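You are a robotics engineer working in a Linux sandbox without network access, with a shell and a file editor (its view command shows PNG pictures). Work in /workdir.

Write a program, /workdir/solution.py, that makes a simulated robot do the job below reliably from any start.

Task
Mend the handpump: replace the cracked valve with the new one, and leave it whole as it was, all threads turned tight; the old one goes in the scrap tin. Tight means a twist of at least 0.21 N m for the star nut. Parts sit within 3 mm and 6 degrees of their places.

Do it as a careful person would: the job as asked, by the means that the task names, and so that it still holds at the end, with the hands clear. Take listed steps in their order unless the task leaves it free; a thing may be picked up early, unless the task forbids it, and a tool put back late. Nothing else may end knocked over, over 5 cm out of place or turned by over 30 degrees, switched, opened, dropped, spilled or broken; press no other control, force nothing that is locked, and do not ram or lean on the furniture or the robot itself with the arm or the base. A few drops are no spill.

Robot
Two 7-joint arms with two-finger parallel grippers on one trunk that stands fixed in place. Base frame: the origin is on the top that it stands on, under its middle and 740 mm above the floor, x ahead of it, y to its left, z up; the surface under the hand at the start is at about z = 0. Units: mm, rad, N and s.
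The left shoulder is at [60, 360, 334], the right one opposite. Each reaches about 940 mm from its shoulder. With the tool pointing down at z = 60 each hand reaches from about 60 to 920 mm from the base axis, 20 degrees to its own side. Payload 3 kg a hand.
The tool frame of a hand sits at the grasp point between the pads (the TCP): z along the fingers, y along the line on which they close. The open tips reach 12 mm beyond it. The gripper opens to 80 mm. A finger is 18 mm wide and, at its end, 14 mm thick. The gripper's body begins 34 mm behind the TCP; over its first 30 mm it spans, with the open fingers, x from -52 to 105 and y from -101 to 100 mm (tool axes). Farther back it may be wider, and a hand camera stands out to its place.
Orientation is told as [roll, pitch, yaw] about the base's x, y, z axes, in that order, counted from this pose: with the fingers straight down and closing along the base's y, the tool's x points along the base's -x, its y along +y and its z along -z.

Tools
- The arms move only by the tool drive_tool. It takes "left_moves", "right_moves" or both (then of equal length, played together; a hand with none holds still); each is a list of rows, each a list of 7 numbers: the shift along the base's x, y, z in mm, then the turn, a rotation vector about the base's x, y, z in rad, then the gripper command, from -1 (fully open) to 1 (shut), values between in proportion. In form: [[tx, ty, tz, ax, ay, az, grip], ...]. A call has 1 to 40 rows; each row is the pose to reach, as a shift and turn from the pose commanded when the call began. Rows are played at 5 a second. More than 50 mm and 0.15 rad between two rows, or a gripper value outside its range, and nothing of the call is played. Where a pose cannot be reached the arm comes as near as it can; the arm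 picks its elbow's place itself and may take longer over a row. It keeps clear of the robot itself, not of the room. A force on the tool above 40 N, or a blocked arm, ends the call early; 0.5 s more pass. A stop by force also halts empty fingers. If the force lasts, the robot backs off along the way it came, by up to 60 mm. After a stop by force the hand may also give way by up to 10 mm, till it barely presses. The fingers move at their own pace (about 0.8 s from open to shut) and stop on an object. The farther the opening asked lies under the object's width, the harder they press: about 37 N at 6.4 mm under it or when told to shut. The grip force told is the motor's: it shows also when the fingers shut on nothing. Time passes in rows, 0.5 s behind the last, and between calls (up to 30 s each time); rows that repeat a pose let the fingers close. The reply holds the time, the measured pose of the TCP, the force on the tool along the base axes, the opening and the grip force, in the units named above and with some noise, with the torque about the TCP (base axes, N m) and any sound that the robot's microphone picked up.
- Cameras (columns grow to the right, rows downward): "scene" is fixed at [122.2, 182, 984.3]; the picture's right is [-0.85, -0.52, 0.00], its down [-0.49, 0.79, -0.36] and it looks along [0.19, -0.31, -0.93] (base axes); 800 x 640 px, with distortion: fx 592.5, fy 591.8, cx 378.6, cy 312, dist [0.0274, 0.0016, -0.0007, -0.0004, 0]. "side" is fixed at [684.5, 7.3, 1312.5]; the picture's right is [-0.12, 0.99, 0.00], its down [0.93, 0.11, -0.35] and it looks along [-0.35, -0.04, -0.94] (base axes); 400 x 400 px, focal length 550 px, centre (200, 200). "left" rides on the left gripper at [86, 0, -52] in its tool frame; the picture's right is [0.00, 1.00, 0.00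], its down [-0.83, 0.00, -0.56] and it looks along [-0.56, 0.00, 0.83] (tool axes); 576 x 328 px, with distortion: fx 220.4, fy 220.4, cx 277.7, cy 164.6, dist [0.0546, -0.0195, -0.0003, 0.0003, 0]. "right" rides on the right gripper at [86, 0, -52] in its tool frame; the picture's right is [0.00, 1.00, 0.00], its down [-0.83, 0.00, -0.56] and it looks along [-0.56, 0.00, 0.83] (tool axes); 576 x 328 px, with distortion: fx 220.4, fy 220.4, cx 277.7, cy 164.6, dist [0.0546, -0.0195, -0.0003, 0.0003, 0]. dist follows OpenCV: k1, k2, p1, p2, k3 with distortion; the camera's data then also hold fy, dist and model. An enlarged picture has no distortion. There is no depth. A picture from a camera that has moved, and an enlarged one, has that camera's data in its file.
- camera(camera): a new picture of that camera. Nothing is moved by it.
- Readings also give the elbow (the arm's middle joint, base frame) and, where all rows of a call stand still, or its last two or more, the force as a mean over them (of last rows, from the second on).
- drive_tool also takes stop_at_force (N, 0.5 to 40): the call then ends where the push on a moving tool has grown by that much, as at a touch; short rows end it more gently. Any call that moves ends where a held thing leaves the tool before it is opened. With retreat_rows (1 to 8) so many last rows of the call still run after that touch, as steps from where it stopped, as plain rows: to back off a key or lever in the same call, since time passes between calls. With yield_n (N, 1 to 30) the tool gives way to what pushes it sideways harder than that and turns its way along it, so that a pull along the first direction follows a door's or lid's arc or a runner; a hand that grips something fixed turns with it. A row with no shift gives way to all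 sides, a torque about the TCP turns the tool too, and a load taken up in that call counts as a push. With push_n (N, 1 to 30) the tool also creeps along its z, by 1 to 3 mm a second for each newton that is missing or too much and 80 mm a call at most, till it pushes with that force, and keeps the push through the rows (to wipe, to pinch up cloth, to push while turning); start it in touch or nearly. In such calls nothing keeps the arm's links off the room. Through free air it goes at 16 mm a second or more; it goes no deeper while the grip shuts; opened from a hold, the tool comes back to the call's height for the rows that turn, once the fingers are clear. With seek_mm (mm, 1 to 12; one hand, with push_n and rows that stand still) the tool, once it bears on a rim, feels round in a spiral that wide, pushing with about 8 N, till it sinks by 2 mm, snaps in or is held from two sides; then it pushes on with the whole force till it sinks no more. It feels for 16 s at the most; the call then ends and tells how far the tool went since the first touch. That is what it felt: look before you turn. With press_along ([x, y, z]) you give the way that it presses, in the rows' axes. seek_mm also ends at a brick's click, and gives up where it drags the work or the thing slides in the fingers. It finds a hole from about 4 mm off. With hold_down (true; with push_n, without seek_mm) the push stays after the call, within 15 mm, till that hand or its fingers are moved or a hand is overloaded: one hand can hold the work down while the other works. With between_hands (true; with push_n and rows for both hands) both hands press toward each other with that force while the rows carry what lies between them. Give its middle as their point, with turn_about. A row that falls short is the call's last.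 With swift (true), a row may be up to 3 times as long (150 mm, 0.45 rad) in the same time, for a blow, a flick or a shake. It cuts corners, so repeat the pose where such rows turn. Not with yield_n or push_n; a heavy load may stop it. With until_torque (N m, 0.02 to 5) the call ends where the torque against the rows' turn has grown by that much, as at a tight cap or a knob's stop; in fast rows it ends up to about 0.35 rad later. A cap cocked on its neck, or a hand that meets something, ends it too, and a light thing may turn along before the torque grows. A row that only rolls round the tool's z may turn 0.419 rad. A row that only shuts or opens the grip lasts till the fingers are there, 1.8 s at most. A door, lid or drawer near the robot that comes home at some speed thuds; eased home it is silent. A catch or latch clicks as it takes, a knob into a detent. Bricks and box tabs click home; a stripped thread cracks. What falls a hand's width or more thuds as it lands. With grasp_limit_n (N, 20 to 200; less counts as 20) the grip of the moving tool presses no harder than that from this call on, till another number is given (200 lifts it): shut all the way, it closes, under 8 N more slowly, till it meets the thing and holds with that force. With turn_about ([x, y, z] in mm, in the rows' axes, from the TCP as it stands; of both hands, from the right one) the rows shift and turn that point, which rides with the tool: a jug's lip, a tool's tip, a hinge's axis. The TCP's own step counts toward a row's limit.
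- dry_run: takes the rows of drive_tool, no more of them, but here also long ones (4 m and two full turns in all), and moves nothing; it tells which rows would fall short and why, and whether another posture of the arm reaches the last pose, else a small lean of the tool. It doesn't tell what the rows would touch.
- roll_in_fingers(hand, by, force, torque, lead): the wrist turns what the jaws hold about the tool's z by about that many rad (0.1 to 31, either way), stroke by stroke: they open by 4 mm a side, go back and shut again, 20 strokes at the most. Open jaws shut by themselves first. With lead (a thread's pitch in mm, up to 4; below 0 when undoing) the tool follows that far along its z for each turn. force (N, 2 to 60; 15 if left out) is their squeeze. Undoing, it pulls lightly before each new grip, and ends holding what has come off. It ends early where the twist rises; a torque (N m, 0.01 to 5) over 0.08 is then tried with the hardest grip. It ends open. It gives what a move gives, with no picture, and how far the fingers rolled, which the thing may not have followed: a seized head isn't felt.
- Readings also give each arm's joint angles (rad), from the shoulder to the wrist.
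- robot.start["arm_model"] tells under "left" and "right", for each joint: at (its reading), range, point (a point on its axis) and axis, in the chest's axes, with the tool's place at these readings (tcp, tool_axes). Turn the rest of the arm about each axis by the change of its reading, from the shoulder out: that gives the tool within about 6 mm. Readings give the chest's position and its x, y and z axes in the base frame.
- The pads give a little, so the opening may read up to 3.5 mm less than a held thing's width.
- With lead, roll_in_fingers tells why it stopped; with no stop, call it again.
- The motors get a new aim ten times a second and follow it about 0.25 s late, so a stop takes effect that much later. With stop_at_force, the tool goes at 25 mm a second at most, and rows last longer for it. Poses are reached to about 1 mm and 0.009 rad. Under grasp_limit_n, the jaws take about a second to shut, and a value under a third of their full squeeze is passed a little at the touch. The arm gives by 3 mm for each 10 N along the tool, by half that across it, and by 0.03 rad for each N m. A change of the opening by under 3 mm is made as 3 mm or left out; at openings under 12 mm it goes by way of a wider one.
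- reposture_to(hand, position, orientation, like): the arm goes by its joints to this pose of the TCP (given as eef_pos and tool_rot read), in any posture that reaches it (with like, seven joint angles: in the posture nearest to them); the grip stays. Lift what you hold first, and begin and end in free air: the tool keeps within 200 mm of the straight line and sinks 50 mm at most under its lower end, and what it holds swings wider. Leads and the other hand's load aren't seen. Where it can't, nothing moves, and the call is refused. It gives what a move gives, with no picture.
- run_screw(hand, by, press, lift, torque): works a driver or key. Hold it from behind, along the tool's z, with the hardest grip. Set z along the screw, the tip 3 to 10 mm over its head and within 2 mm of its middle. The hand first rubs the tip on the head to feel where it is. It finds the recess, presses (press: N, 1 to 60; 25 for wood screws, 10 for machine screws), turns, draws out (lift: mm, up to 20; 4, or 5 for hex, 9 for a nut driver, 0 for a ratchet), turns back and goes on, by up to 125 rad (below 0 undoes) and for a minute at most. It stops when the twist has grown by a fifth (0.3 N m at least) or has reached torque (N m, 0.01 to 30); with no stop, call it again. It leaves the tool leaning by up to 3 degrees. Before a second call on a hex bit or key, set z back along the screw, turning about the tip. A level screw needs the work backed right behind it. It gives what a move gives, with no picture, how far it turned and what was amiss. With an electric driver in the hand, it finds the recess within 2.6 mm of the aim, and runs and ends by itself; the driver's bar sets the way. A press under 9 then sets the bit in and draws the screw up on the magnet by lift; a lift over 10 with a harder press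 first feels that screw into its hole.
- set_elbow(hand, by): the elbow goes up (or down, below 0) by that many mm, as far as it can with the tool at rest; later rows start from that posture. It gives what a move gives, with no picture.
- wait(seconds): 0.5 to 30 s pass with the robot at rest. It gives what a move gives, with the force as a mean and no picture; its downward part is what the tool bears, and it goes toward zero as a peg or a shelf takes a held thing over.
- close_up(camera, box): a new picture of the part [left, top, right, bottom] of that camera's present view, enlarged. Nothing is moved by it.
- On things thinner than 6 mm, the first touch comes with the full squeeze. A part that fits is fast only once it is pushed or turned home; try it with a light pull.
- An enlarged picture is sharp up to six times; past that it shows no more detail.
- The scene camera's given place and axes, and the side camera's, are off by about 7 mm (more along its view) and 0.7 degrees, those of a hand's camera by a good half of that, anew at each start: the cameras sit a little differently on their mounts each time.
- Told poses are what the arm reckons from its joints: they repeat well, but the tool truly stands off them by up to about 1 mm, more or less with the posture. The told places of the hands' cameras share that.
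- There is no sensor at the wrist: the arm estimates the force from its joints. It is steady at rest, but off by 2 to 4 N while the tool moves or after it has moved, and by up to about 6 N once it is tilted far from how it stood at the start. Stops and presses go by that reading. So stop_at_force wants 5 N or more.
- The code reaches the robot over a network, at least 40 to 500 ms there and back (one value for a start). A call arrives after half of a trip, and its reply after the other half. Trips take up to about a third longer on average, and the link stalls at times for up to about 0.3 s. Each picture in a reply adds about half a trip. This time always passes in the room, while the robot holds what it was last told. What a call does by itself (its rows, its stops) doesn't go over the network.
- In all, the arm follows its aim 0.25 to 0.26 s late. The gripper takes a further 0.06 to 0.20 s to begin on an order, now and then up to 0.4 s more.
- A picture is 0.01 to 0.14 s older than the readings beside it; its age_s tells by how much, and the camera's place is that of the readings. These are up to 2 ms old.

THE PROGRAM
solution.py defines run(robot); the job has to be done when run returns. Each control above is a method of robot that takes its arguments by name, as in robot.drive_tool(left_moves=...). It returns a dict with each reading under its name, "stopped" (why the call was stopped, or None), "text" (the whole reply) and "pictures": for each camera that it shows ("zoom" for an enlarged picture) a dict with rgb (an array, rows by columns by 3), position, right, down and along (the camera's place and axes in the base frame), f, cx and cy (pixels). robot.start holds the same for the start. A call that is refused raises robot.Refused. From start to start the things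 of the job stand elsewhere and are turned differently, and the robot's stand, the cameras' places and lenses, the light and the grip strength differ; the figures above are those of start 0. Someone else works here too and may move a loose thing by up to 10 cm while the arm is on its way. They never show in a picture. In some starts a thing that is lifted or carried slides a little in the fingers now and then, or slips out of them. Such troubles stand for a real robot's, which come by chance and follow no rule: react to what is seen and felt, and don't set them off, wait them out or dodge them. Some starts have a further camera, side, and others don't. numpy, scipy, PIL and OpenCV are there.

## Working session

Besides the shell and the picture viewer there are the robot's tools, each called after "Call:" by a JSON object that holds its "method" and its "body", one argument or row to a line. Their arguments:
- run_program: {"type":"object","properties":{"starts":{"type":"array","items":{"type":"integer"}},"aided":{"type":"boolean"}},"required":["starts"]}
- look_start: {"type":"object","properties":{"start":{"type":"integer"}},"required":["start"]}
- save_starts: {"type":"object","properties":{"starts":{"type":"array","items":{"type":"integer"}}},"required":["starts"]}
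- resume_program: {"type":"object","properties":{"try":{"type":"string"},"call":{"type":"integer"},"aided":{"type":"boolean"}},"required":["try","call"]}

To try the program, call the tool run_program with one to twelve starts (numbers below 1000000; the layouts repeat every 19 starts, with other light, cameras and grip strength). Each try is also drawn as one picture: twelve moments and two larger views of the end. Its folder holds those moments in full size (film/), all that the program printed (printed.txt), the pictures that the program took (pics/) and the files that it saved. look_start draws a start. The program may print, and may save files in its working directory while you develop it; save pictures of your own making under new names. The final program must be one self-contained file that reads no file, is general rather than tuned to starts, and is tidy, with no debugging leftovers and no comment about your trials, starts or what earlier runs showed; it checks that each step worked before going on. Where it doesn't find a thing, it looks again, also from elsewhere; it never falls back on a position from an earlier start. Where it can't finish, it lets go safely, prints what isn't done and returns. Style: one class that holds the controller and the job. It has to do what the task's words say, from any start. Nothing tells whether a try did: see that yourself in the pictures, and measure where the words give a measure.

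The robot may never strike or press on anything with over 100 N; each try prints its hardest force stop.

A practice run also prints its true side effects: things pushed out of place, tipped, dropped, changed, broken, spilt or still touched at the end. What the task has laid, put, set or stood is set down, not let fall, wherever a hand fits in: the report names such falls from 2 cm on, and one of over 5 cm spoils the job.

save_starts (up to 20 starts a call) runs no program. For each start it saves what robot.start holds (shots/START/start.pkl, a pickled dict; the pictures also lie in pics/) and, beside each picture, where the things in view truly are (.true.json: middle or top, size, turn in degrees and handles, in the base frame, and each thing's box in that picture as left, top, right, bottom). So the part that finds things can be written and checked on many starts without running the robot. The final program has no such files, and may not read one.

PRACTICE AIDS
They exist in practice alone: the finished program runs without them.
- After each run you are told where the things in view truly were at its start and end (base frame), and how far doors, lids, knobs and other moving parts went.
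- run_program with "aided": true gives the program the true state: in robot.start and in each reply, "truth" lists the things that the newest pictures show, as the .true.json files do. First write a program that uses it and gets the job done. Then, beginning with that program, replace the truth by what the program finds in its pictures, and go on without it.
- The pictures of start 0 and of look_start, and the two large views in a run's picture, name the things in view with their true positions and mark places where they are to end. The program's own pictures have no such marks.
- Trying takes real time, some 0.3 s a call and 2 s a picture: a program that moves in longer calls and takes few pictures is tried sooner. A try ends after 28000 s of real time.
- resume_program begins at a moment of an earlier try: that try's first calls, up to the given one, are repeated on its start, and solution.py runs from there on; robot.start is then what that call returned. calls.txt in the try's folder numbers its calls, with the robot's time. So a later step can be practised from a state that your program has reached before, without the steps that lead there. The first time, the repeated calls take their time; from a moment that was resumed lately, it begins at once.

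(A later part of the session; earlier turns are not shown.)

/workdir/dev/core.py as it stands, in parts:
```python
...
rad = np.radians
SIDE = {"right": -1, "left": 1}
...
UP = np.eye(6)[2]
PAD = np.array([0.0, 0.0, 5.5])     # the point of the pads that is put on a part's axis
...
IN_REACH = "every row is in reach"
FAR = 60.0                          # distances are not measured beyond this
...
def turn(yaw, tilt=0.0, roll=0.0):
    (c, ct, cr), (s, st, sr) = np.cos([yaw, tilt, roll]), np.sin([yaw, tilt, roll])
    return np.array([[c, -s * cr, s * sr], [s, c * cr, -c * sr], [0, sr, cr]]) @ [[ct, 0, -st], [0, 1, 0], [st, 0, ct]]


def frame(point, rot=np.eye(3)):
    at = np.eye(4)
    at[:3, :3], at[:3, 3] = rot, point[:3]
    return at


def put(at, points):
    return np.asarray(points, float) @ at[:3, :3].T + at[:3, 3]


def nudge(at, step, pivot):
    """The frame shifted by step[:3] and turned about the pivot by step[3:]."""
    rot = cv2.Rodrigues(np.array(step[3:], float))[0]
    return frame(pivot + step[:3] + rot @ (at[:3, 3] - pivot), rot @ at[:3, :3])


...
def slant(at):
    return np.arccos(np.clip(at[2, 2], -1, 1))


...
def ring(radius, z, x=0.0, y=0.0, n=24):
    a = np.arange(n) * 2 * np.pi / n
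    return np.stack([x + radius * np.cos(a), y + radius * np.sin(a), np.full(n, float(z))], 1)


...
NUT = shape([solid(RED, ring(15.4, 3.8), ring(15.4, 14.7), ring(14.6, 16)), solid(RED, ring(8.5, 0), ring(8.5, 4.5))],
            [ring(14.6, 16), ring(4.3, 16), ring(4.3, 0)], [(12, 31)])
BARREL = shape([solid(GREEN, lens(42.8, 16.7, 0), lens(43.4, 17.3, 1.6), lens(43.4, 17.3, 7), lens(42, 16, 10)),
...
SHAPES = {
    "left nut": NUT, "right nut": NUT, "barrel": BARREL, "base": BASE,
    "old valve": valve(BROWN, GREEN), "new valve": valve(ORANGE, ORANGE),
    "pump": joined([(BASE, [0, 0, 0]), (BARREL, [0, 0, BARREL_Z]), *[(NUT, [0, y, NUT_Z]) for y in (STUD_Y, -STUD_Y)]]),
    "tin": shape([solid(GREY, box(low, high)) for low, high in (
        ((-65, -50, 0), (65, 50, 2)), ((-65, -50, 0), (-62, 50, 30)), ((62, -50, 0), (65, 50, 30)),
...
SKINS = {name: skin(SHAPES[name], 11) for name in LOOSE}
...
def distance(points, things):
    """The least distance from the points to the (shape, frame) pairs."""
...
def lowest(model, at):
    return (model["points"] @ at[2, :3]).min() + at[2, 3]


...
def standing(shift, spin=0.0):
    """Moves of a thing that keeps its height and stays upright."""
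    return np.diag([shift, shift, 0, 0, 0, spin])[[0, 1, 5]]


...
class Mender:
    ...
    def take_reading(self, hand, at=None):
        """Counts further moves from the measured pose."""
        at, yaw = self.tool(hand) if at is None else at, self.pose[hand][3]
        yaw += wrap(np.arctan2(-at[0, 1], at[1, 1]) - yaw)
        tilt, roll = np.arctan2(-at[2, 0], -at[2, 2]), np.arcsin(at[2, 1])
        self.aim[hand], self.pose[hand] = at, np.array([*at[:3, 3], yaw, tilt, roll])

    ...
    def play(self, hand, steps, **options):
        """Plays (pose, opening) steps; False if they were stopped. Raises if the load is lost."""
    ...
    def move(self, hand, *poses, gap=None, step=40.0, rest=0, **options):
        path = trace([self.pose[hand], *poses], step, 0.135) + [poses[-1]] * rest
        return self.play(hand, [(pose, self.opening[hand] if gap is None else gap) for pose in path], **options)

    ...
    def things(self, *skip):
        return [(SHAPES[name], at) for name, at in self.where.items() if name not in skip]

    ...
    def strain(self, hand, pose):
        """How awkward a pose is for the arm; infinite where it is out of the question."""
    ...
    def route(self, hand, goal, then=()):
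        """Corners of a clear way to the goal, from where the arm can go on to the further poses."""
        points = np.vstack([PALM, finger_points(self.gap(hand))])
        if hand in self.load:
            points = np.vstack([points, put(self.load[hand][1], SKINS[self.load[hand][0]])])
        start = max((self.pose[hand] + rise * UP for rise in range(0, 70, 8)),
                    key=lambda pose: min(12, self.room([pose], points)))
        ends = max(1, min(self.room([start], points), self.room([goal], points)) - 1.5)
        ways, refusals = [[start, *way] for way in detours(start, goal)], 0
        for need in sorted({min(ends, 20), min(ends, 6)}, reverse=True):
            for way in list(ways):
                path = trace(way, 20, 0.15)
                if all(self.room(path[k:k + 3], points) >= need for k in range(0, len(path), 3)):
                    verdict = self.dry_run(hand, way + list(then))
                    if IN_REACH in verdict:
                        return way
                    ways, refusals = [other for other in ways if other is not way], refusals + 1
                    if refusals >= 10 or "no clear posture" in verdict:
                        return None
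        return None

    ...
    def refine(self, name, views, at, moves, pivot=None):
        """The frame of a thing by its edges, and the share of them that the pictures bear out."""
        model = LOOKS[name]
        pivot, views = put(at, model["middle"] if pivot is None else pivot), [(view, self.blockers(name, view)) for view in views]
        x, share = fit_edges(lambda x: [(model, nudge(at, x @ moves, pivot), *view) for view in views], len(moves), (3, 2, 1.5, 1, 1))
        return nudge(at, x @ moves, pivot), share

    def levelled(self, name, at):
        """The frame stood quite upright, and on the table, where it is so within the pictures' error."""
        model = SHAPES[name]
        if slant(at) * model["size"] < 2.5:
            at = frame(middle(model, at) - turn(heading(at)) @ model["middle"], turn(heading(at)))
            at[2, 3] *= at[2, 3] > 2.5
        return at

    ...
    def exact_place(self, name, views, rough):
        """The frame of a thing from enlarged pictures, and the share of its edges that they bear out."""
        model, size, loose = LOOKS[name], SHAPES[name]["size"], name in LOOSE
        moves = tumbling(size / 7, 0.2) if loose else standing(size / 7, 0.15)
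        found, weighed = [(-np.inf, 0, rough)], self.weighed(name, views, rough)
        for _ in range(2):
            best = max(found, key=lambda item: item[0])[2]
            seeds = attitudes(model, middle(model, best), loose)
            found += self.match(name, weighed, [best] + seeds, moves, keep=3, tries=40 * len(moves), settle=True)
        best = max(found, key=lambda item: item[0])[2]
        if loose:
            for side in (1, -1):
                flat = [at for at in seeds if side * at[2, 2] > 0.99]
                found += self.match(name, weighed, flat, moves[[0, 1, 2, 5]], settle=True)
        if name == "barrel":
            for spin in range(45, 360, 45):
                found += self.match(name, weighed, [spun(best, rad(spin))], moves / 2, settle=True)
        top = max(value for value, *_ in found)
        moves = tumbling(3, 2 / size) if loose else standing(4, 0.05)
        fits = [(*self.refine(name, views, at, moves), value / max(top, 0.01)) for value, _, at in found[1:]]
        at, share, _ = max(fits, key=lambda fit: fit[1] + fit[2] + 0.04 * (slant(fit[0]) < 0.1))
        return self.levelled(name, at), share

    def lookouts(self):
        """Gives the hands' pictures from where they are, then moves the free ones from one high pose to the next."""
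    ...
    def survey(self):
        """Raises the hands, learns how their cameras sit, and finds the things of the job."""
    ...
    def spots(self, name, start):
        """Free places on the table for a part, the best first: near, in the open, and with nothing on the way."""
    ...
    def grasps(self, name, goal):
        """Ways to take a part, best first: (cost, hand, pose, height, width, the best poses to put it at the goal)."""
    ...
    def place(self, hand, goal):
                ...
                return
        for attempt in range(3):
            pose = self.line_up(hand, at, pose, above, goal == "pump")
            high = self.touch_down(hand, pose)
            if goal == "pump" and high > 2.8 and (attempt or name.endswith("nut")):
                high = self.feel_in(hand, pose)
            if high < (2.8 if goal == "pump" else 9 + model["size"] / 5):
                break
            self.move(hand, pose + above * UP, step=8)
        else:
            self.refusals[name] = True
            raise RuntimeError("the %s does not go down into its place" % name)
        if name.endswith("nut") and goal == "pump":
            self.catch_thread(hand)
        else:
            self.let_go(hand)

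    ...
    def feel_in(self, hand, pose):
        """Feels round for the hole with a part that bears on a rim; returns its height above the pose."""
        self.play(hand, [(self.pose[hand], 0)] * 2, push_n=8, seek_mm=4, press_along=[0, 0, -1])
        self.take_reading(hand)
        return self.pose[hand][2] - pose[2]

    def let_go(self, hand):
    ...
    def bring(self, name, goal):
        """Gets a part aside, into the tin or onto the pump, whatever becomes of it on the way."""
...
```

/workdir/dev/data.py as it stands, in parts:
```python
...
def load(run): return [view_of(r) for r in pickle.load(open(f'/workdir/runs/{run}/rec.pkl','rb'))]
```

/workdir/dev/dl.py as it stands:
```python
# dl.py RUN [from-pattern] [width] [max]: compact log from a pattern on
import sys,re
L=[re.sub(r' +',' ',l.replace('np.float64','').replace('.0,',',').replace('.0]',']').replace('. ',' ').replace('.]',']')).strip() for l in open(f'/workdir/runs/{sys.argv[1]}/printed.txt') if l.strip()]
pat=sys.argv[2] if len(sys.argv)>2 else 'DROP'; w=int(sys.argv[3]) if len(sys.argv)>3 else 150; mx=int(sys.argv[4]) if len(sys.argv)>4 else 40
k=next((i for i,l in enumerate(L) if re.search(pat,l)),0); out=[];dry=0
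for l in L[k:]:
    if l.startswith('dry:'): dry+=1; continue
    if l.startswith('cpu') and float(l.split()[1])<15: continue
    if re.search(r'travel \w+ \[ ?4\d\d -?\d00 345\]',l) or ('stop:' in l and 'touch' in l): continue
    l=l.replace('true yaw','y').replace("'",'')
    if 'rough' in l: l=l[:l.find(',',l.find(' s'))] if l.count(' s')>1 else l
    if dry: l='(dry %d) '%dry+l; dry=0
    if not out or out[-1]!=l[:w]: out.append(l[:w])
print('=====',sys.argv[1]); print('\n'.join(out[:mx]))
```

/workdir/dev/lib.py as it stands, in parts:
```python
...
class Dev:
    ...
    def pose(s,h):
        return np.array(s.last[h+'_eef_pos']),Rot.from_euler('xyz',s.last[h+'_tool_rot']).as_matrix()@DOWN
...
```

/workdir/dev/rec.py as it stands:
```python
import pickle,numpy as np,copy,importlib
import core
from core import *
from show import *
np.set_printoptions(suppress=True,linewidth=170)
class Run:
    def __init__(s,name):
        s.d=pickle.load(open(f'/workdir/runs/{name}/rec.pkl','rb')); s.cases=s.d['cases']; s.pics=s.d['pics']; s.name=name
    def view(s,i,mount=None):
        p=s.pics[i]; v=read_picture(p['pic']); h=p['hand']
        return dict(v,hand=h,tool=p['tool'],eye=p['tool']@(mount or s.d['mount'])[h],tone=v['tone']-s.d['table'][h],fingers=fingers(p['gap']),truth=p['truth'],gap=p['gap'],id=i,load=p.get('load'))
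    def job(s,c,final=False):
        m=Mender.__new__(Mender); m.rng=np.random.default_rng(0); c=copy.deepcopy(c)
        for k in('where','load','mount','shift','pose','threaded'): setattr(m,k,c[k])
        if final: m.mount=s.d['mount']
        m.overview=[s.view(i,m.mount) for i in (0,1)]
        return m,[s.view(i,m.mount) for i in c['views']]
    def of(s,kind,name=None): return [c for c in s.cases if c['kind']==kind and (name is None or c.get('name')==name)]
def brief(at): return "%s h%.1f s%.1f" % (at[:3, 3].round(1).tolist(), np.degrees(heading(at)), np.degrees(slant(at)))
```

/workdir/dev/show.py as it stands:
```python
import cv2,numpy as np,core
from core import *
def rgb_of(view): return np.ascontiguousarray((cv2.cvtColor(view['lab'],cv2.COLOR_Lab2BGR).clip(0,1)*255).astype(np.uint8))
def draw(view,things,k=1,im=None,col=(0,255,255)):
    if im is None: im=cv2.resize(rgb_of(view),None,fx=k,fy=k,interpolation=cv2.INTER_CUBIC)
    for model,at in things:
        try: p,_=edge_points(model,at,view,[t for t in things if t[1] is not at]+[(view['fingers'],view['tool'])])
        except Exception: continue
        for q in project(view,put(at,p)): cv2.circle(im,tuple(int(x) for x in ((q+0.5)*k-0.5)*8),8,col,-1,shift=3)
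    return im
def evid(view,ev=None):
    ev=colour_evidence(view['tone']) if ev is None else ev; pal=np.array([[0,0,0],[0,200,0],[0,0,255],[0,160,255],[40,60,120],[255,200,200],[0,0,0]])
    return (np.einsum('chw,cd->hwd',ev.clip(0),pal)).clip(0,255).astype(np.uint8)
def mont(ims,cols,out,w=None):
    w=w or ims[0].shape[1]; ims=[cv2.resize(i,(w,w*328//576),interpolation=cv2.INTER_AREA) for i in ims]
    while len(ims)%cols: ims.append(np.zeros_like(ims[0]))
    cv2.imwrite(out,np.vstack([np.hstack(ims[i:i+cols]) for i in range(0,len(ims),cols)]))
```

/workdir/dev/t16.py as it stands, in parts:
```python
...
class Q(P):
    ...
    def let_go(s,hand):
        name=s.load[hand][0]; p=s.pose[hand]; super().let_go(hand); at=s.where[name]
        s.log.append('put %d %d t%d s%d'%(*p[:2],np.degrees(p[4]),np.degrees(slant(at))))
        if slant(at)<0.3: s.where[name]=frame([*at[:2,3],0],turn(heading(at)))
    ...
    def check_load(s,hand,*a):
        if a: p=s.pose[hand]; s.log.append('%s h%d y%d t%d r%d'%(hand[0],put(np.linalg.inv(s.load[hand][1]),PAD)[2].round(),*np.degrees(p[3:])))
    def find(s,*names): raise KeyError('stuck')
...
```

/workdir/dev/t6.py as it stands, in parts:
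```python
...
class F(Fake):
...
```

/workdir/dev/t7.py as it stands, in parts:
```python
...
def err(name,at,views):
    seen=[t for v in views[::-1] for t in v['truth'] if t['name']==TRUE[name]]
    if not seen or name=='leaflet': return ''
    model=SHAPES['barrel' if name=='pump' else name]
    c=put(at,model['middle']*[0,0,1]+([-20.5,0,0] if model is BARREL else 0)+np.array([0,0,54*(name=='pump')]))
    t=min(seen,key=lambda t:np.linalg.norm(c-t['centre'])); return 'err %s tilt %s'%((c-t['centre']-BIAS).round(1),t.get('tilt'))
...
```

```bash
cd /workdir/dev; for s in 1995 2012 1998; do python3 dl.py 024_start$s 'rough new valve' 135 26 | sed '/Done: finding/q'; done
```

```text
===== 024_start1995
#16 t9 rough new valve [[232.7, 134.1, 4.6] h-29.7 s8.2
#18 t9 exact new valve 2 [229.5, 135.5, 0] h50.4 s0.0 share 0.67 err [1.5, 5.5, -0.5] y -91.0 tilt 0
#20 t9 exact new valve 2 [229.5, 135.5, 0] h-176.2 s0.0 share 0.65 err [1.5, 5.5, -0.5] y -91.0 tilt 0
#21 t9 exact new valve 1 [646.3, 591.5, 33] h165.5 s80.2 share 0.27 err [428.5, 459.8, 23.8] y -91.0 tilt 0
#22 t9 travel right [ 330 -210 345] [40 0 0] via [[381, -299, 345]]
#24 t37 travel left [330 210 345] [-40 0 0] via [[379, 299, 344]]
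#27 t40 rough new valve [[229.2, 133.3, 1.1] h15.4 s1.7
#29 t40 exact new valve 4 [229, 134.8, 0] h-1.3 s0.0 share 0.45 err [1, 4.8, -0.5] y -91.0 tilt 0
#31 t40 exact new valve 4 [228.7, 134.5, 0] h-83.4 s0.0 share 0.46 err [0.7, 4.5, -0.5] y -91.0 tilt 0
#33 t40 exact new valve 4 [240.5, 95.8, 31.1] h175.3 s76.9 share 0.16 err [20.3, -40.9, 22.4] y -91.0 tilt 0
#39 t62 rough new valve [[228.6, 133.6, 0.4] h9.2 s0.4
#40 t62 exact new valve 4 [226.6, 132.9, -0] h-12.7 s0.0 share 0.51 err [-1.4, 2.9, -0.5] y -91.0 tilt 0
#42 t62 exact new valve 2 [653.3, 518.3, 66.5] h-51.2 s102.8 share 0.21 err [425.7, 378.1, 53.1] y -91.0 tilt 0
#43 t62 travel right [ 420 -230 345] [130 0 0] via [[420, -400, 345]]
#45 t76 travel left [420 230 345] [-130 0 0] via [[420, 400, 344]]
#48 t80 rough new valve [[228.4, 135.9, 1.5] h-0.8 s2.8
#50 t80 exact new valve 4 [226.5, 133.1, 0] h18.7 s0.0 share 0.50 err [-1.5, 3.1, -0.5] y -91.0 tilt 0
#52 t80 exact new valve 4 [232.4, 134.2, 3.9] h4.6 s0.0 share 0.46 err [4.4, 4.2, 3.4] y -91.0 tilt 0
#53 t80 exact new valve 4 [674.7, 554.2, 62] h-135.1 s109.5 share 0.13 err [447.8, 414.4, 47.5] y -91.0 tilt 0
Done: finding the things.
===== 024_start2012
#16 t9 rough new valve [[426.9, 205.5, 0.2] h-9.8 s0.3
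#18 t9 exact new valve 2 [427.1, 206.2, -0] h16.9 s0.0 share 0.65 err [4.1, -0.8, -0.5] y 43.0 tilt 0
#19 t9 exact new valve 1 [592.6, -570.4, 31.1] h-174.2 s72.9 share 0.30 err [176.4, -784.8, 23.2] y 43.0 tilt 0
#21 t9 exact new valve 2 [427.3, 206.1, -0] h-15.7 s0.0 share 0.64 err [4.3, -0.9, -0.5] y 43.0 tilt 0
#22 t9 travel right [ 330 -210 345] [40 0 0] via [[380, -299, 344]]
#24 t37 travel left [330 210 345] [-40 0 0] via [[381, 299, 344]]
#27 t40 rough new valve [[426.2, 206.6, 0] h5.8 s0.0
#29 t40 exact new valve 4 [426.8, 206.9, -0] h3.0 s0.0 share 0.51 err [3.8, -0.1, -0.5] y 43.0 tilt 0
#31 t40 exact new valve 4 [426.9, 206.7, -0] h72.5 s0.0 share 0.51 err [3.9, -0.3, -0.5] y 43.0 tilt 0
#33 t40 exact new valve 3 [400.6, 120.5, 57.6] h-166.9 s79.7 share 0.17 err [-12.8, -82.8, 48.5] y 43.0 tilt 0
#39 t62 rough new valve [[425.3, 205.9, 0.4] h13.3 s0.7
#41 t62 exact new valve 4 [426.3, 207.9, -0] h-2.1 s0.0 share 0.61 err [3.3, 0.9, -0.5] y 43.0 tilt 0
#42 t62 exact new valve 1 [646.6, -604.7, 26.3] h-16.9 s53.5 share 0.18 err [216, -808, 21.5] y 43.0 tilt 0
#44 t62 exact new valve 4 [426.4, 208, -0] h-4.9 s0.0 share 0.62 err [3.4, 1, -0.5] y 43.0 tilt 0
#45 t62 travel right [ 420 -230 345] [130 0 0] via [[420, -400, 345]]
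#47 t80 travel left [420 230 345] [-130 0 0] via [[420, 400, 344]]
#50 t84 rough new valve [[425.7, 204.9, 1.2] h37.9 s2.2
#52 t84 exact new valve 4 [426.5, 205.1, -0] h-2.2 s0.0 share 0.62 err [3.5, -1.9, -0.5] y 43.0 tilt 0
#53 t84 exact new valve 2 [605, -591.9, 58.4] h-64.8 s34.4 share 0.19 err [176.8, -796.1, 56.1] y 43.0 tilt 0
#55 t84 exact new valve 4 [426.4, 205.3, -0] h17.8 s0.0 share 0.62 err [3.4, -1.7, -0.5] y 43.0 tilt 0
Done: finding the things.
===== 024_start1998
#16 t8 rough new valve [[206.4, 158.4, 4.7] h-21.0 s8.4
#18 t8 exact new valve 2 [207.9, 155.2, 0] h6.3 s0.0 share 0.57 err [-1.1, 0.2, -0.5] y 101.0 tilt 0
#19 t8 exact new valve 1 [625.5, -555.1, 32.1] h55.7 s101.6 share 0.32 err [414.1, -700.2, 19] y 101.0 tilt 0
#21 t8 exact new valve 2 [207.9, 155.2, 0] h-11.2 s0.0 share 0.58 err [-1.1, 0.2, -0.5] y 101.0 tilt 0
#22 t8 travel right [ 330 -210 345] [40 0 0] via [[381, -300, 345]]
#24 t32 travel left [330 210 345] [-40 0 0] via [[379, 301, 344]]
#27 t34 rough new valve [[206.7, 155.8, 3.7] h13.3 s5.8
#29 t34 exact new valve 4 [208.5, 156, 2.8] h1.0 s0.0 share 0.55 err [-0.5, 1, 2.3] y 101.0 tilt 0
#30 t34 exact new valve 1 [238.7, -654.7, 29.7] h92.9 s60.3 share 0.38 err [29.1, -818.8, 23.9] y 101.0 tilt 0
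#32 t34 exact new valve 3 [205.4, 154.2, 5.6] h15.2 s0.0 share 0.57 err [-3.6, -0.8, 5.1] y 101.0 tilt 0
#38 t51 rough new valve [[206.4, 156.9, 2.3] h13.7 s4.0
#38 t51 exact new valve 4 [208.5, 156, 2.8] h-9.1 s0.0 share 0.55 err [-0.5, 1, 2.3] y 101.0 tilt 0
#38 t51 exact new valve 4 [208.2, 156.2, 3] h0.9 s0.0 share 0.53 err [-0.8, 1.2, 2.5] y 101.0 tilt 0
#38 t51 exact new valve 3 [207.7, 156.4, 3.5] h48.0 s8.7 share 0.52 err [-2.9, 1.7, 2.9] y 101.0 tilt 0
#39 t51 travel right [ 420 -230 345] [130 0 0] via [[420, -400, 345]]
#41 t67 travel left [420 230 345] [-130 0 0] via [[420, 400, 345]]
#44 t71 rough new valve [[208.9, 158.8, 5.6] h-7.8 s10.1
#46 t71 exact new valve 4 [208.5, 155.7, 3] h-7.2 s0.0 share 0.58 err [-0.5, 0.7, 2.5] y 101.0 tilt 0
#47 t71 exact new valve 2 [560.6, -643.9, 34.7] h83.5 s98.9 share 0.19 err [350.3, -788.6, 22] y 101.0 tilt 0
#48 t71 exact new valve 1 [644.1, -644.3, 32.5] h-1.7 s86.0 share 0.27 err [432.1, -789.2, 22.2] y 101.0 tilt 0
Done: finding the things.
```

```bash
cd /workdir/runs; grep -H "passed its limit" 01[5-9]*/printed.txt 02*/printed.txt | sed 's/printed.txt: *//; s/stopped in row/row/; s/the force on the tool passed its limit//' | cut -c1-130; echo; cat 019*/printed.txt 023*/printed.txt 024*/printed.txt | grep -B3 "Done: starting" | grep "touch_down high" | sed 's/.*high //' | tr '\n' ' ' | tr -d ',' | cut -c1-2500
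```

```text
017_start2/#187 t441 right stop: row 4 (right hand):  at 44 | F [-1.8, -3.5, -4.9] | []
017_start2/#189 t443 right stop: row 3 (right hand):  at 40 | F [-2.0, -2.5, -7.3] | []
017_start2/#191 t444 right stop: row 2 (right hand):  at 55 | F [-2.0, -1.7, -5.5] | []
017_start2/#193 t446 right stop: row 2 (right hand):  at 50 | F [-2.6, -1.2, -5.5] | []
017_start2/#195 t447 right stop: row 2 (right hand):  at 44 | F [-2.3, -1.4, -6.4] | []
017_start2/#197 t448 right stop: row 2 (right hand):  at 50 | F [-1.8, -1.0, -5.5] | []
017_start2/#199 t450 right stop: row 3 (right hand):  at 47 | F [-1.6, -2.2, -5.0] | []
017_start2/#201 t452 right stop: row 2 (right hand):  at 43 | F [-2.6, -1.8, -7.3] | []
017_start2/#203 t454 right stop: row 3 (right hand):  at 44 | F [-3.3, -29.0, 5.8] | []
019_start6/fast fast    #47 t63 right stop: row 6 (right hand):  at 40 | F [0.4, 1.1, -0.2] | []
023_start10/FREE    #390 t878 right stop: row 9 (right hand):  at 42 | F [-0.1, -3.9, 0.3] | []
023_start15/#363 t902 left stop: row 10 (left hand):  at 40 | F [-1.0, 2.3, 0.7] | []
024_start1996/#397 t895 left stop: row 4 (left hand):  at 55  | F [-0.8, -4.5, -15.0] | []
024_start1996/#399 t898 left stop: row 1 (left hand):  at 46  | F [-13.7, 8.9, 30.8] | []
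024_start2000/#377 t876 left stop: row 5 (left hand):  at 54  | F [-0.4, 2.0, -0.1] | []

0.0 [0.5 0.4 0.7] 0.4 [-1.6 -0.3 -0.8] -0.2 [-3.2 1.7 3.7] 0.3 [-2.1 -0.7 -0.2] -0.3 [-0.3 -0.4 1.4] 0.1 [-0.5 1.9 2.8] -0.2 [-1.4 -0.8 0.6] 0.3 [0.5 -0.5 2.5] 0.2 [0.6 -2.7 0.2] 0.2 [0.5 -0.1 0.4] 0.0 [-3.4 1.7 0.1] 0.2 [-1.1 0.7 0.7] 0.3 [-1.4 0.3 0.8] 0.6 [1.8 -0.7 1.1] 0.2 [-1.1 1.1 2.5] 0.4 [-0.4 0.5 -0.1] -0.8 [0.7 -0.8 -1.3] 1.0 [-1.1 1.3 0.0] 0.0 [1.9 1.1 0.7] 0.3 [1.0 2.7 0.7] -0.2 [-1.7 0.3 3.7] 0.4 [-0.5 -2.2 1.4] -0.1 [-1.0 0.4 -0.6] 0.4 [-2.2 -0.3 1.2] 0.3 [-1.6 -1.8 0.0] -0.7 [-0.8 -0.5 1.1] -0.3 [-1.6 1.2 1.2] 0.5 [0.0 0.4 -0.3] 0.4 [-12.3 8.4 26.2] 0.4 [-0.9 0.5 2.1] 0.3 [-0.4 -2.1 3.1] 0.2 [1.0 0.3 0.2] 0.1 [-1.0 -1.2 -1.0] 0.5 [1.2 -1.5 2.7] 0.1 [-0.4 2.0 -0.1] 1.0 [0.4 3.4 0.0] 0.4 [-1.5 -0.5 -1.2] 0.2 [-0.2 1.5 1.5] 0.3 [-3.0 -4.6 3.2] 0.5 [-1.7 0.6 3.8] 0.5 [2.4 -0.5 -0.5] -0.5 [2.0 -1.0 2.1] 
```

```bash
cd /workdir/dev; cat > t20.py <<'E'
# joint share vs mean of the views' own shares, in recorded exact cases
from t7 import *
for run in sys.argv[1:]:
    r=Run(run); good=[];bad=[]
    for c in r.of('exact'):
        name=c['name']; m,views=r.job(c); at,sh=c['out']
        own=np.mean([m.refine(name,[v],at,standing(3))[1] for v in views]); e=err(name,at,views)
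        if not e: continue
        d=np.abs([float(x) for x in e[5:e.index(']')].split()]).max(); t=float(e.split('tilt')[1]); ok=d<7 and abs(t-np.degrees(slant(at)))<12
        (good if ok else bad).append('%s%d:%.2f>%.2f'%(name[0],len(views),sh,own))
    print(run[4:],*good,'| BAD',*[b for b in bad if float(b[-4:])>0.4])
E
export OMP_NUM_THREADS=1; (python3 t20.py 024_start{1995,1996,1998,1999,2011,2012} 023_start10 > /tmp/a.txt 2>&1 &  python3 t20.py 023_start{15,16,17,18,2} 024_start{2000,2013} > /tmp/b.txt 2>&1; wait); cat /tmp/a.txt /tmp/b.txt
```

```text
start1995 p2:0.50>0.67 t2:0.73>0.88 n2:0.67>0.82 n2:0.65>0.82 n4:0.45>0.84 n4:0.46>0.87 n4:0.51>0.73 n4:0.50>0.83 n4:0.46>0.69 | BAD
start1996 p2:0.55>0.61 t2:0.59>0.69 n1:0.88>0.82 b2:0.79>0.78 | BAD
start1998 p2:0.49>0.68 t1:0.92>0.91 n2:0.57>0.60 n2:0.58>0.61 n4:0.55>0.69 n3:0.57>0.88 n4:0.55>0.68 n4:0.53>0.72 n3:0.52>0.65 n4:0.58>0.69 l1:0.90>0.94 | BAD
start1999 p2:0.70>0.83 t1:0.95>0.95 n2:0.88>0.85 n2:0.81>0.86 n2:0.81>0.86 n2:0.90>0.90 | BAD
start2011 p2:0.65>0.84 t2:0.82>0.96 n2:0.82>0.87 l2:0.78>0.86 o4:0.77>0.74 | BAD
start2012 p2:0.56>0.78 t2:0.48>0.51 n2:0.65>0.66 n2:0.64>0.84 n4:0.51>0.66 n4:0.51>0.67 n4:0.61>0.65 n4:0.62>0.79 n4:0.62>0.76 n4:0.62>0.78 | BAD
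start10 p2:0.61>0.79 t2:0.61>0.97 n1:0.85>0.83 b1:0.73>0.72 b2:0.85>0.86 r1:0.84>0.83 r2:0.88>0.86 r1:0.91>0.90 r2:0.90>0.90 r1:0.93>0.93 r2:0.88>0.89 r1:0.90>0.90 r2:0.88>0.89 r1:0.94>0.94 r2:0.87>0.89 r1:0.91>0.91 r2:0.90>0.90 r1:0.93>0.94 r2:0.89>0.91 r1:0.91>0.91 r2:0.89>0.89 r1:0.93>0.93 r2:0.89>0.90 r1:0.85>0.85 r2:0.87>0.89 r1:0.92>0.91 r2:0.86>0.88 | BAD b1:0.81>0.70 r2:0.64>0.68 r1:0.60>0.60 r1:0.52>0.55 r1:0.83>0.84 r1:0.50>0.52 r1:0.53>0.53 r1:0.52>0.53 r1:0.83>0.83 r1:0.53>0.53
start15 p2:0.62>0.81 t2:0.68>0.85 n1:0.90>0.86 b2:0.84>0.86 b2:0.84>0.83 b3:0.85>0.87 b1:0.82>0.84 b2:0.80>0.81 | BAD
start16 p2:0.65>0.83 t2:0.91>0.96 n2:0.86>0.90 b4:0.86>0.87 b3:0.84>0.84 b1:0.62>0.60 b4:0.77>0.86 b1:0.85>0.83 b4:0.90>0.91 b2:0.93>0.93 b2:0.92>0.92 b2:0.92>0.92 b2:0.93>0.92 b2:0.93>0.93 b2:0.91>0.92 b2:0.91>0.91 b2:0.93>0.93 b2:0.91>0.92 b2:0.92>0.92 | BAD b4:0.48>0.48 b2:0.44>0.45
start17 p2:0.81>0.82 t1:1.00>1.00 n2:0.74>0.90 b2:0.75>0.80 b3:0.84>0.86 b1:0.75>0.78 b2:0.77>0.78 r1:0.85>0.91 r2:0.82>0.92 l1:0.86>0.82 l2:0.83>0.84 l3:0.82>0.85 l2:0.87>0.86 l2:0.86>0.86 l2:0.87>0.87 l2:0.87>0.88 l2:0.87>0.86 | BAD l1:0.63>0.63 l1:0.76>0.76 l1:0.67>0.67 l3:0.66>0.70 l2:0.47>0.49 l2:0.68>0.69 l2:0.68>0.69 l2:0.68>0.70 l2:0.69>0.69 l2:0.69>0.70
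start18 p2:0.56>0.68 t2:0.66>0.89 n1:0.91>0.94 b2:0.66>0.73 b4:0.71>0.77 b2:0.70>0.79 b4:0.56>0.82 b4:0.81>0.82 b1:0.78>0.77 | BAD
start2 p2:0.56>0.78 t2:0.76>0.75 n1:0.74>0.74 b2:0.74>0.78 b2:0.78>0.80 b1:0.73>0.75 l1:0.97>0.98 | BAD
start2000 p2:0.53>0.53 t2:0.52>0.60 n1:0.92>0.82 o2:0.82>0.84 | BAD
start2013 p2:0.48>0.78 t2:0.70>0.86 n1:0.92>0.81 n2:0.85>0.80 | BAD
```

```bash
cd /workdir/dev; python3 - <<'E'
s=open('core.py').read()
def rep(a,b,n=1):
    global s
    assert s.count(a)==n,(s.count(a),a)
    s=s.replace(a,b)
rep('''        return self.levelled(name, at), share

    def lookouts''','''        return self.levelled(name, at), max(share, np.mean([self.refine(name, [view], at, standing(3))[1] for view in views]))

    def lookouts''')
open('core.py','w').write(s)
E
python3 dl.py 023_start10 '#3(79|8[0-9])' 150 22; cat > t21.py <<'E'
from rec import *
import time
ims=[]
for run,name in (('023_start10','right nut'),('023_start17','left nut')):
    r=Run(run); c=[c for c in r.of('exact',name) if c['out'][1]>0.8 and len(c['views'])>1][-1]; m,views=r.job(c); at=m.where[name]=c['out'][0]
    print(run,brief(at),{k:brief(v) for k,v in m.where.items() if k in('base','tin')})
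    for goal in('pump','aside'):
        t=time.time(); o=list(itertools.islice(m.grasps(name,goal),3)); print(goal,[(round(x[0],1),x[1],np.degrees(x[2][3:]).round()) for x in o],time.time()-t)
    ims+=[draw(v,[(NUT,at)]) for v in views[:2]]
mont(ims,2,'/tmp/m.png',450)
E
python3 t21.py
```

```text
===== 023_start10
#381 t845 load right nut [490.6, -197.7, 44] h-15.9 s0.1 moved [-0.3 0.5 -0.1] [0.95, 0.96, 0.95, 0.95] err [-0.4, 1.3, 0] y -63.0 tilt 0
#382 t845 travel right [279 -24 115] [136 25 0] via [[491, -201, 61], [360, -201, 87]]
#384 t850 load right nut [276.4, -22.4, 98.6] h30.9 s0.1 moved [-0 -0 -0.1] [0.94, 0.94, 0.94, 0.72] err [-2.6, 0.6, 0.6] y -20.0 tilt 1
#386 t854 touch_down high 7.2 [1.3, -4.7, 0.4]
#387 t872 right stop: stopped in row 2 (right hand): it sank and bears again, or is held from two | F [-0.3, -1.9, -0.1] | []
#387 t872 feel_in high -6.3 [ 2.8 -19 ] time: 872.3
left_eef_pos: [440.7, 500.7, 345]
left_tool_rot: [0.002, -0.002, -1.052]
left_wrist_force: [-1.1, -1.4, 0.6]
left_mean force: [-0.97, -1.48, 0.74]
left_wrist_torque: [0.2, 0.01, -0.09]
left_finger_gap: 33.5
left_finger_force: 0.1
left_joint angles: [-0.328, -0.445, -0.024, 2.492, -0.01
FREE #390 t878 right stop: stopped in row 9 (right hand): the force on the tool passed its limit at 42 | F [-0.1, -3.9, 0.3] | []
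Trouble: the right nut has fallen off its stud.
#397 t889 rough right nut [[238.9, -63.8, 5.4] h-4.3 s33.5
#399 t889 exact right nut 1 [239.1, -66.6, 15.7] h179.1 s178.1 share 0.84 err [-1.1, -0.5, -0.3] y 34.0 tilt 180
#401 t889 exact right nut 2 [390.4, 440.7, 17.2] h176.7 s176.2 share 0.64 err [-1.8, -0.8, 1.2] y -55.0 tilt 0
#403 t889 exact right nut 1 [245.9, -79, 18.6] h169.2 s110.1 share 0.60 err [1.9, -6.7, 7.9] y 34.0 tilt 180
#404 t889 travel right [ 380 -300 345] [90 0 0] via [[278, -75, 197]]
#407 t908 travel left [380 300 345] [-90 0 0] via [[440, 500, 345]]
023_start10 [238.9, -67.6, 18.7] h172.7 s179.8 {'base': '[277.1, 49.8, 0.0] h-0.1 s0.0', 'tin': '[279.6, -229.4, 0.0] h53.4 s0.0'}
pump [] 0.7701165676116943
aside [] 1.050734043121338
023_start17 [306.2, -39.0, 4.5] h160.3 s30.9 {'base': '[328.2, 99.7, 0.0] h0.0 s0.0', 'tin': '[245.5, -61.2, 0.0] h-89.1 s0.0'}
pump [] 0.8514730930328369
aside [] 1.176102638244629
```

View /tmp/m.png

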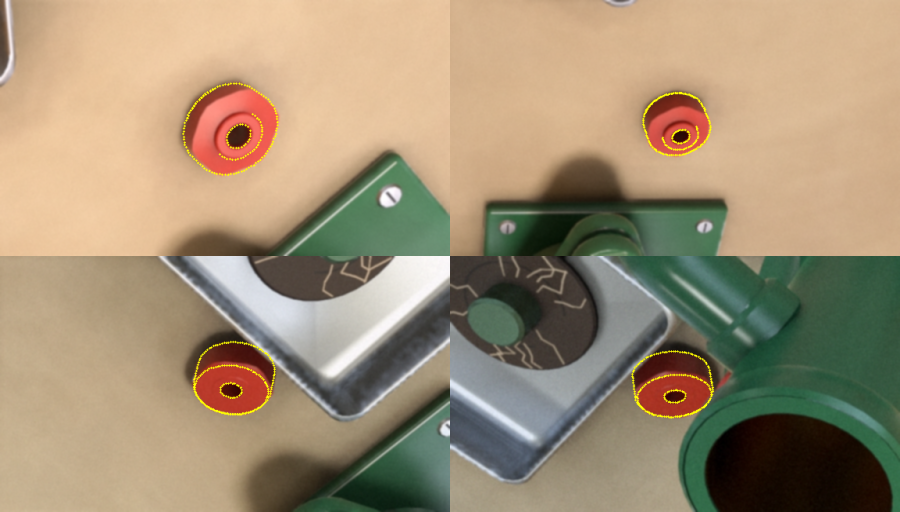

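```bash
cd /workdir/dev; python3 - <<'E'
s=open('core.py').read()
def rep(a,b,n=1):
    global s
    assert s.count(a)==n,(s.count(a),a)
    s=s.replace(a,b)
rep('ring(4.3, 16), ring(4.3, 0)], [(12, 31)])','ring(4.3, 16), ring(4.3, 0)], [(12, 31), (3.5, 31)])')
rep('''        """Feels round for the hole with a part that bears on a rim; returns its height above the pose."""
        self.play(hand, [(self.pose[hand], 0)] * 2, push_n=8, seek_mm=4, press_along=[0, 0, -1])
        self.take_reading(hand)
        return self.pose[hand][2] - pose[2]
''','''        """Feels round for the hole with a part that bears on a rim; returns its height above the pose, if it is over it."""
        self.play(hand, [(self.pose[hand], 0)] * 2, push_n=8, seek_mm=4, press_along=[0, 0, -1])
        self.take_reading(hand)
        off = self.pose[hand] - pose
        return off[2] if np.hypot(*off[:2]) < 6 else FAR
''')
rep('''            self.move(hand, pose + above * UP, step=8)
        else:''','''            self.move(hand, self.pose[hand] + 16 * UP, pose + above * UP, step=8)
        else:''')
open('core.py','w').write(s)
E
cat > t22.py <<'E'
# synthetic fallen small parts, planning only
from t6 import *
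import core,builtins
class Q(P):
    def grasps(s,name,goal): return Mender.grasps(s,name,goal)
    def route(s,hand,goal,then=()): return Mender.route(s,hand,goal,then)
    def dry_run(s,hand,poses):
        bad=any(s.strain(hand,p)-2*abs(p[4])-3*abs(p[5])>6 for p in poses[-2:]); return 'no clear posture' if bad else IN_REACH
    def let_go(s,hand):
        name=s.load[hand][0]; p=s.pose[hand]; super().let_go(hand); at=s.where[name]
        s.log.append('put %d %d t%d s%d'%(*p[:2],np.degrees(p[4]),np.degrees(slant(at))))
        t=np.degrees(slant(at)); rests=(0,90,180) if 'nut' in name else (0,141); lim=(57,125) if 'nut' in name else (80,)
        to=rests[int(np.searchsorted(lim,t))]
        if at[2,3]<40 and t>0.5:
            ax=np.cross([0,0,1],at[:3,2]); ax/=np.linalg.norm(ax); at=nudge(at,np.array([0,0,0,*ax*rad(to-t)]),at[:3,3]); at[2,3]-=lowest(SHAPES[name],at); s.where[name]=s.levelled(name,at)
    def touch_down(s,hand,pose): s.move(hand,pose); return 0
    def grip(s,hand,gap):
        if gap==0 and s.w: s.robot.width=s.w-1
        return super().grip(hand,gap)
    def can_go_on(s,*a): return True
    def grasps(s,name,goal):
        for o in Mender.grasps(s,name,goal): s.w=o[4]; yield o
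    def check_load(s,hand,*a):
        if a: p=s.pose[hand]; s.log.append('%s h%d y%d t%d r%d'%(hand[0],put(np.linalg.inv(s.load[hand][1]),PAD)[2].round(),*np.degrees(p[3:])))
    def find(s,*names): raise KeyError('stuck')
rng=np.random.default_rng(int(sys.argv[1]))
for k in range(int(sys.argv[2])):
    n=rng.integers(19); r=F(int(n)); r.k=n; r.width=0; q=Q(r); q.log=[]; q.w=0; q.survey()
    core.print=lambda *a:q.log.append(a[0][9:30])
    name=('right nut','new valve','old valve')[k%3]; M=SHAPES[name]
    for h in SIDE:
        nm=h+' nut'; q.threaded.remove(nm); st=q.where.pop(nm)[:3,3]; q.where[nm]=q.spots(nm,st)[0][1]
    if 'valve' in name: q.where['barrel']=q.spots('barrel',q.where['base'][:3,3])[0][1]
    q.where.pop(name,0)
    while True:
        t=rng.choice([0,90,180] if 'nut' in name else [0,141,180]); rot=turn(rng.uniform(0,6.3),rad(t))
        b=q.where['base'][:3,3]; d=rng.uniform(0,6.3); at=frame(b+rng.uniform(60,170)*np.array([np.cos(d),np.sin(d),0]),rot); at[2,3]-=lowest(M,at)
        if 0.5<distance(put(at,SKINS[name]),q.things()) and abs(np.cos(d))<0.75: break
    q.where[name]=at; t0=time.time()
    try: q.bring(name,'tin' if name=='old valve' else 'pump'); res='OK'
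    except (KeyError,RuntimeError) as e: res='FAIL'
    print(res,'L%d'%n,name,'s%d'%t,(at[:2,3]-b[:2]).round(),'%.0fs'%(time.time()-t0),'; '.join(q.log[:8]),flush=True)
E
export OMP_NUM_THREADS=1; (timeout 500 python3 t22.py 1 18 > /tmp/a.txt 2>&1 &  timeout 500 python3 t22.py 2 18 > /tmp/b.txt 2>&1; wait); cat /tmp/a.txt /tmp/b.txt | cut -c1-190
```

```text
OK L8 right nut s90 [101. 130.] 20s l h12 y-16 t-14 r0; put 389 440 t-36 s68; l h12 y-59 t22 r0; put 390 439 t-33 s34; r h12 y89 t25 r0
OK L4 new valve s0 [ 51. -92.] 1s l h14 y-27 t0 r0; put 378 50 t0 s0
OK L12 old valve s180 [-37. 104.] 1s l h2 y-75 t-14 r0; put 245 -157 t-14 s180
FAIL L6 right nut s180 [25. 85.] 4s no hand can take the 
OK L2 new valve s0 [-103. -103.] 1s l h14 y-183 t0 r0; put 279 49 t0 s0
OK L6 old valve s141 [-10. 152.] 3s r h2 y45 t14 r-9; put 269 -184 t-23 s180
FAIL L11 right nut s90 [  2. -76.] 3s no hand can take the 
FAIL L10 new valve s180 [ 20. -79.] 292s l h2 y-38 t-22 r0; put 179 -134 t33 s123; r h2 y29 t0 r0; put 201 -133 t-44 s96; r h2 y29 t0 r0; put 181 -133 t-44 s96; r h2 y30 t0 r0; put 201 -133 
OK L10 old valve s180 [ -84. -111.] 4s l h2 y-177 t0 r0; put 281 -228 t0 s180
OK L7 right nut s180 [ 28. 127.] 28s l h4 y-63 t14 r0; put 497 300 t-41 s123; l h12 y0 t7 r0; put 490 300 t-34 s48; r h12 y135 t25 r0
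OK L16 new valve s180 [66. 92.] 33s l h2 y-12 t7 r0; put 295 270 t-48 s123; l h2 y-71 t22 r-9; put 316 269 t-43 s75; r h14 y119 t0 r0; put 328 0 t0 s0
OK L6 old valve s180 [  3. 144.] 3s l h2 y-121 t7 r0; put 268 -185 t7 s180
OK L16 right nut s90 [-56. 124.] 12s r h12 y135 t0 r0; put 289 340 t-34 s55; r h12 y135 t25 r0
FAIL L15 right nut s90 [25. 61.] 2s no hand can take the 
FAIL L11 new valve s141 [-66.  95.] 171s r h2 y55 t14 r-9; put 176 30 t-44 s82; r h2 y59 t-14 r0; put 176 30 t-45 s110; r h2 y59 t-14 r0; put 176 30 t-45 s110; r h2 y59 t-14 r0; put 176 30 t
OK L13 old valve s180 [-68. 147.] 6s l h2 y-20 t-14 r0; put 204 -228 t-14 s180
OK L4 right nut s180 [ -64. -139.] 89s l h4 y-70 t0 r0; put 230 -6 t-42 s137; l h4 y-95 t-37 r0; put 176 -136 t32 s110; l h12 y-150 t-22 r0; put 170 -139 t33 s34; r h12 y144 t25 r0
OK L3 new valve s0 [ -32. -106.] 1s l h14 y-136 t0 r0; put 378 100 t0 s0
OK L1 old valve s180 [  12. -104.] 2s l h2 y-101 t0 r0; put 251 -158 t0 s180
OK L6 right nut s0 [ 53. 115.] 4s l h12 y-87 t12 r0; put 450 161 t12 s0; r h12 y225 t25 r0
FAIL L3 new valve s141 [ 31. 118.] 110s l h2 y33 t0 r9; put 376 411 t-52 s89; l h2 y71 t-7 r9; put 376 411 t-53 s96; l h2 y71 t-7 r9; put 376 410 t-46 s103; l h2 y71 t-7 r9; put 376 411 t-53
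OK L18 old valve s180 [ 44. 101.] 3s r h2 y38 t0 r0; put 340 -163 t0 s180
FAIL L2 right nut s180 [ 100. -108.] 5s no hand can take the 
OK L4 new valve s0 [  55. -107.] 1s r h14 y155 t0 r0; put 378 49 t0 s0
OK L11 old valve s180 [ 42. 113.] 2s l h2 y-102 t0 r0; put 291 -134 t0 s180
OK L10 right nut s180 [ -6. 111.] 23s l h3 y-120 t29 r0; put 376 443 t-39 s110; l h12 y29 t7 r0; put 370 440 t-34 s48; r h12 y44 t25 r0
OK L12 new valve s180 [-62. -78.] 43s l h2 y-151 t-29 r0; put 395 -170 t33 s116; r h2 y71 t22 r9; put 423 -209 t-50 s68; r h14 y59 t0 r0; put 378 49 t0 s0
OK L7 old valve s180 [ -7. 106.] 3s r h2 y141 t-14 r0; put 276 -212 t-14 s180
OK L8 right nut s0 [  81. -145.] 5s r h12 y-6 t0 r0; put 429 -120 t0 s0; r h12 y105 t25 r0
OK L3 new valve s141 [ 50. -98.] 12s r h2 y122 t22 r9; put 443 -269 t-43 s75; r h14 y59 t0 r0; put 378 100 t0 s0
OK L3 old valve s180 [-16. 140.] 2s r h2 y61 t0 r0; put 373 -107 t0 s180
```

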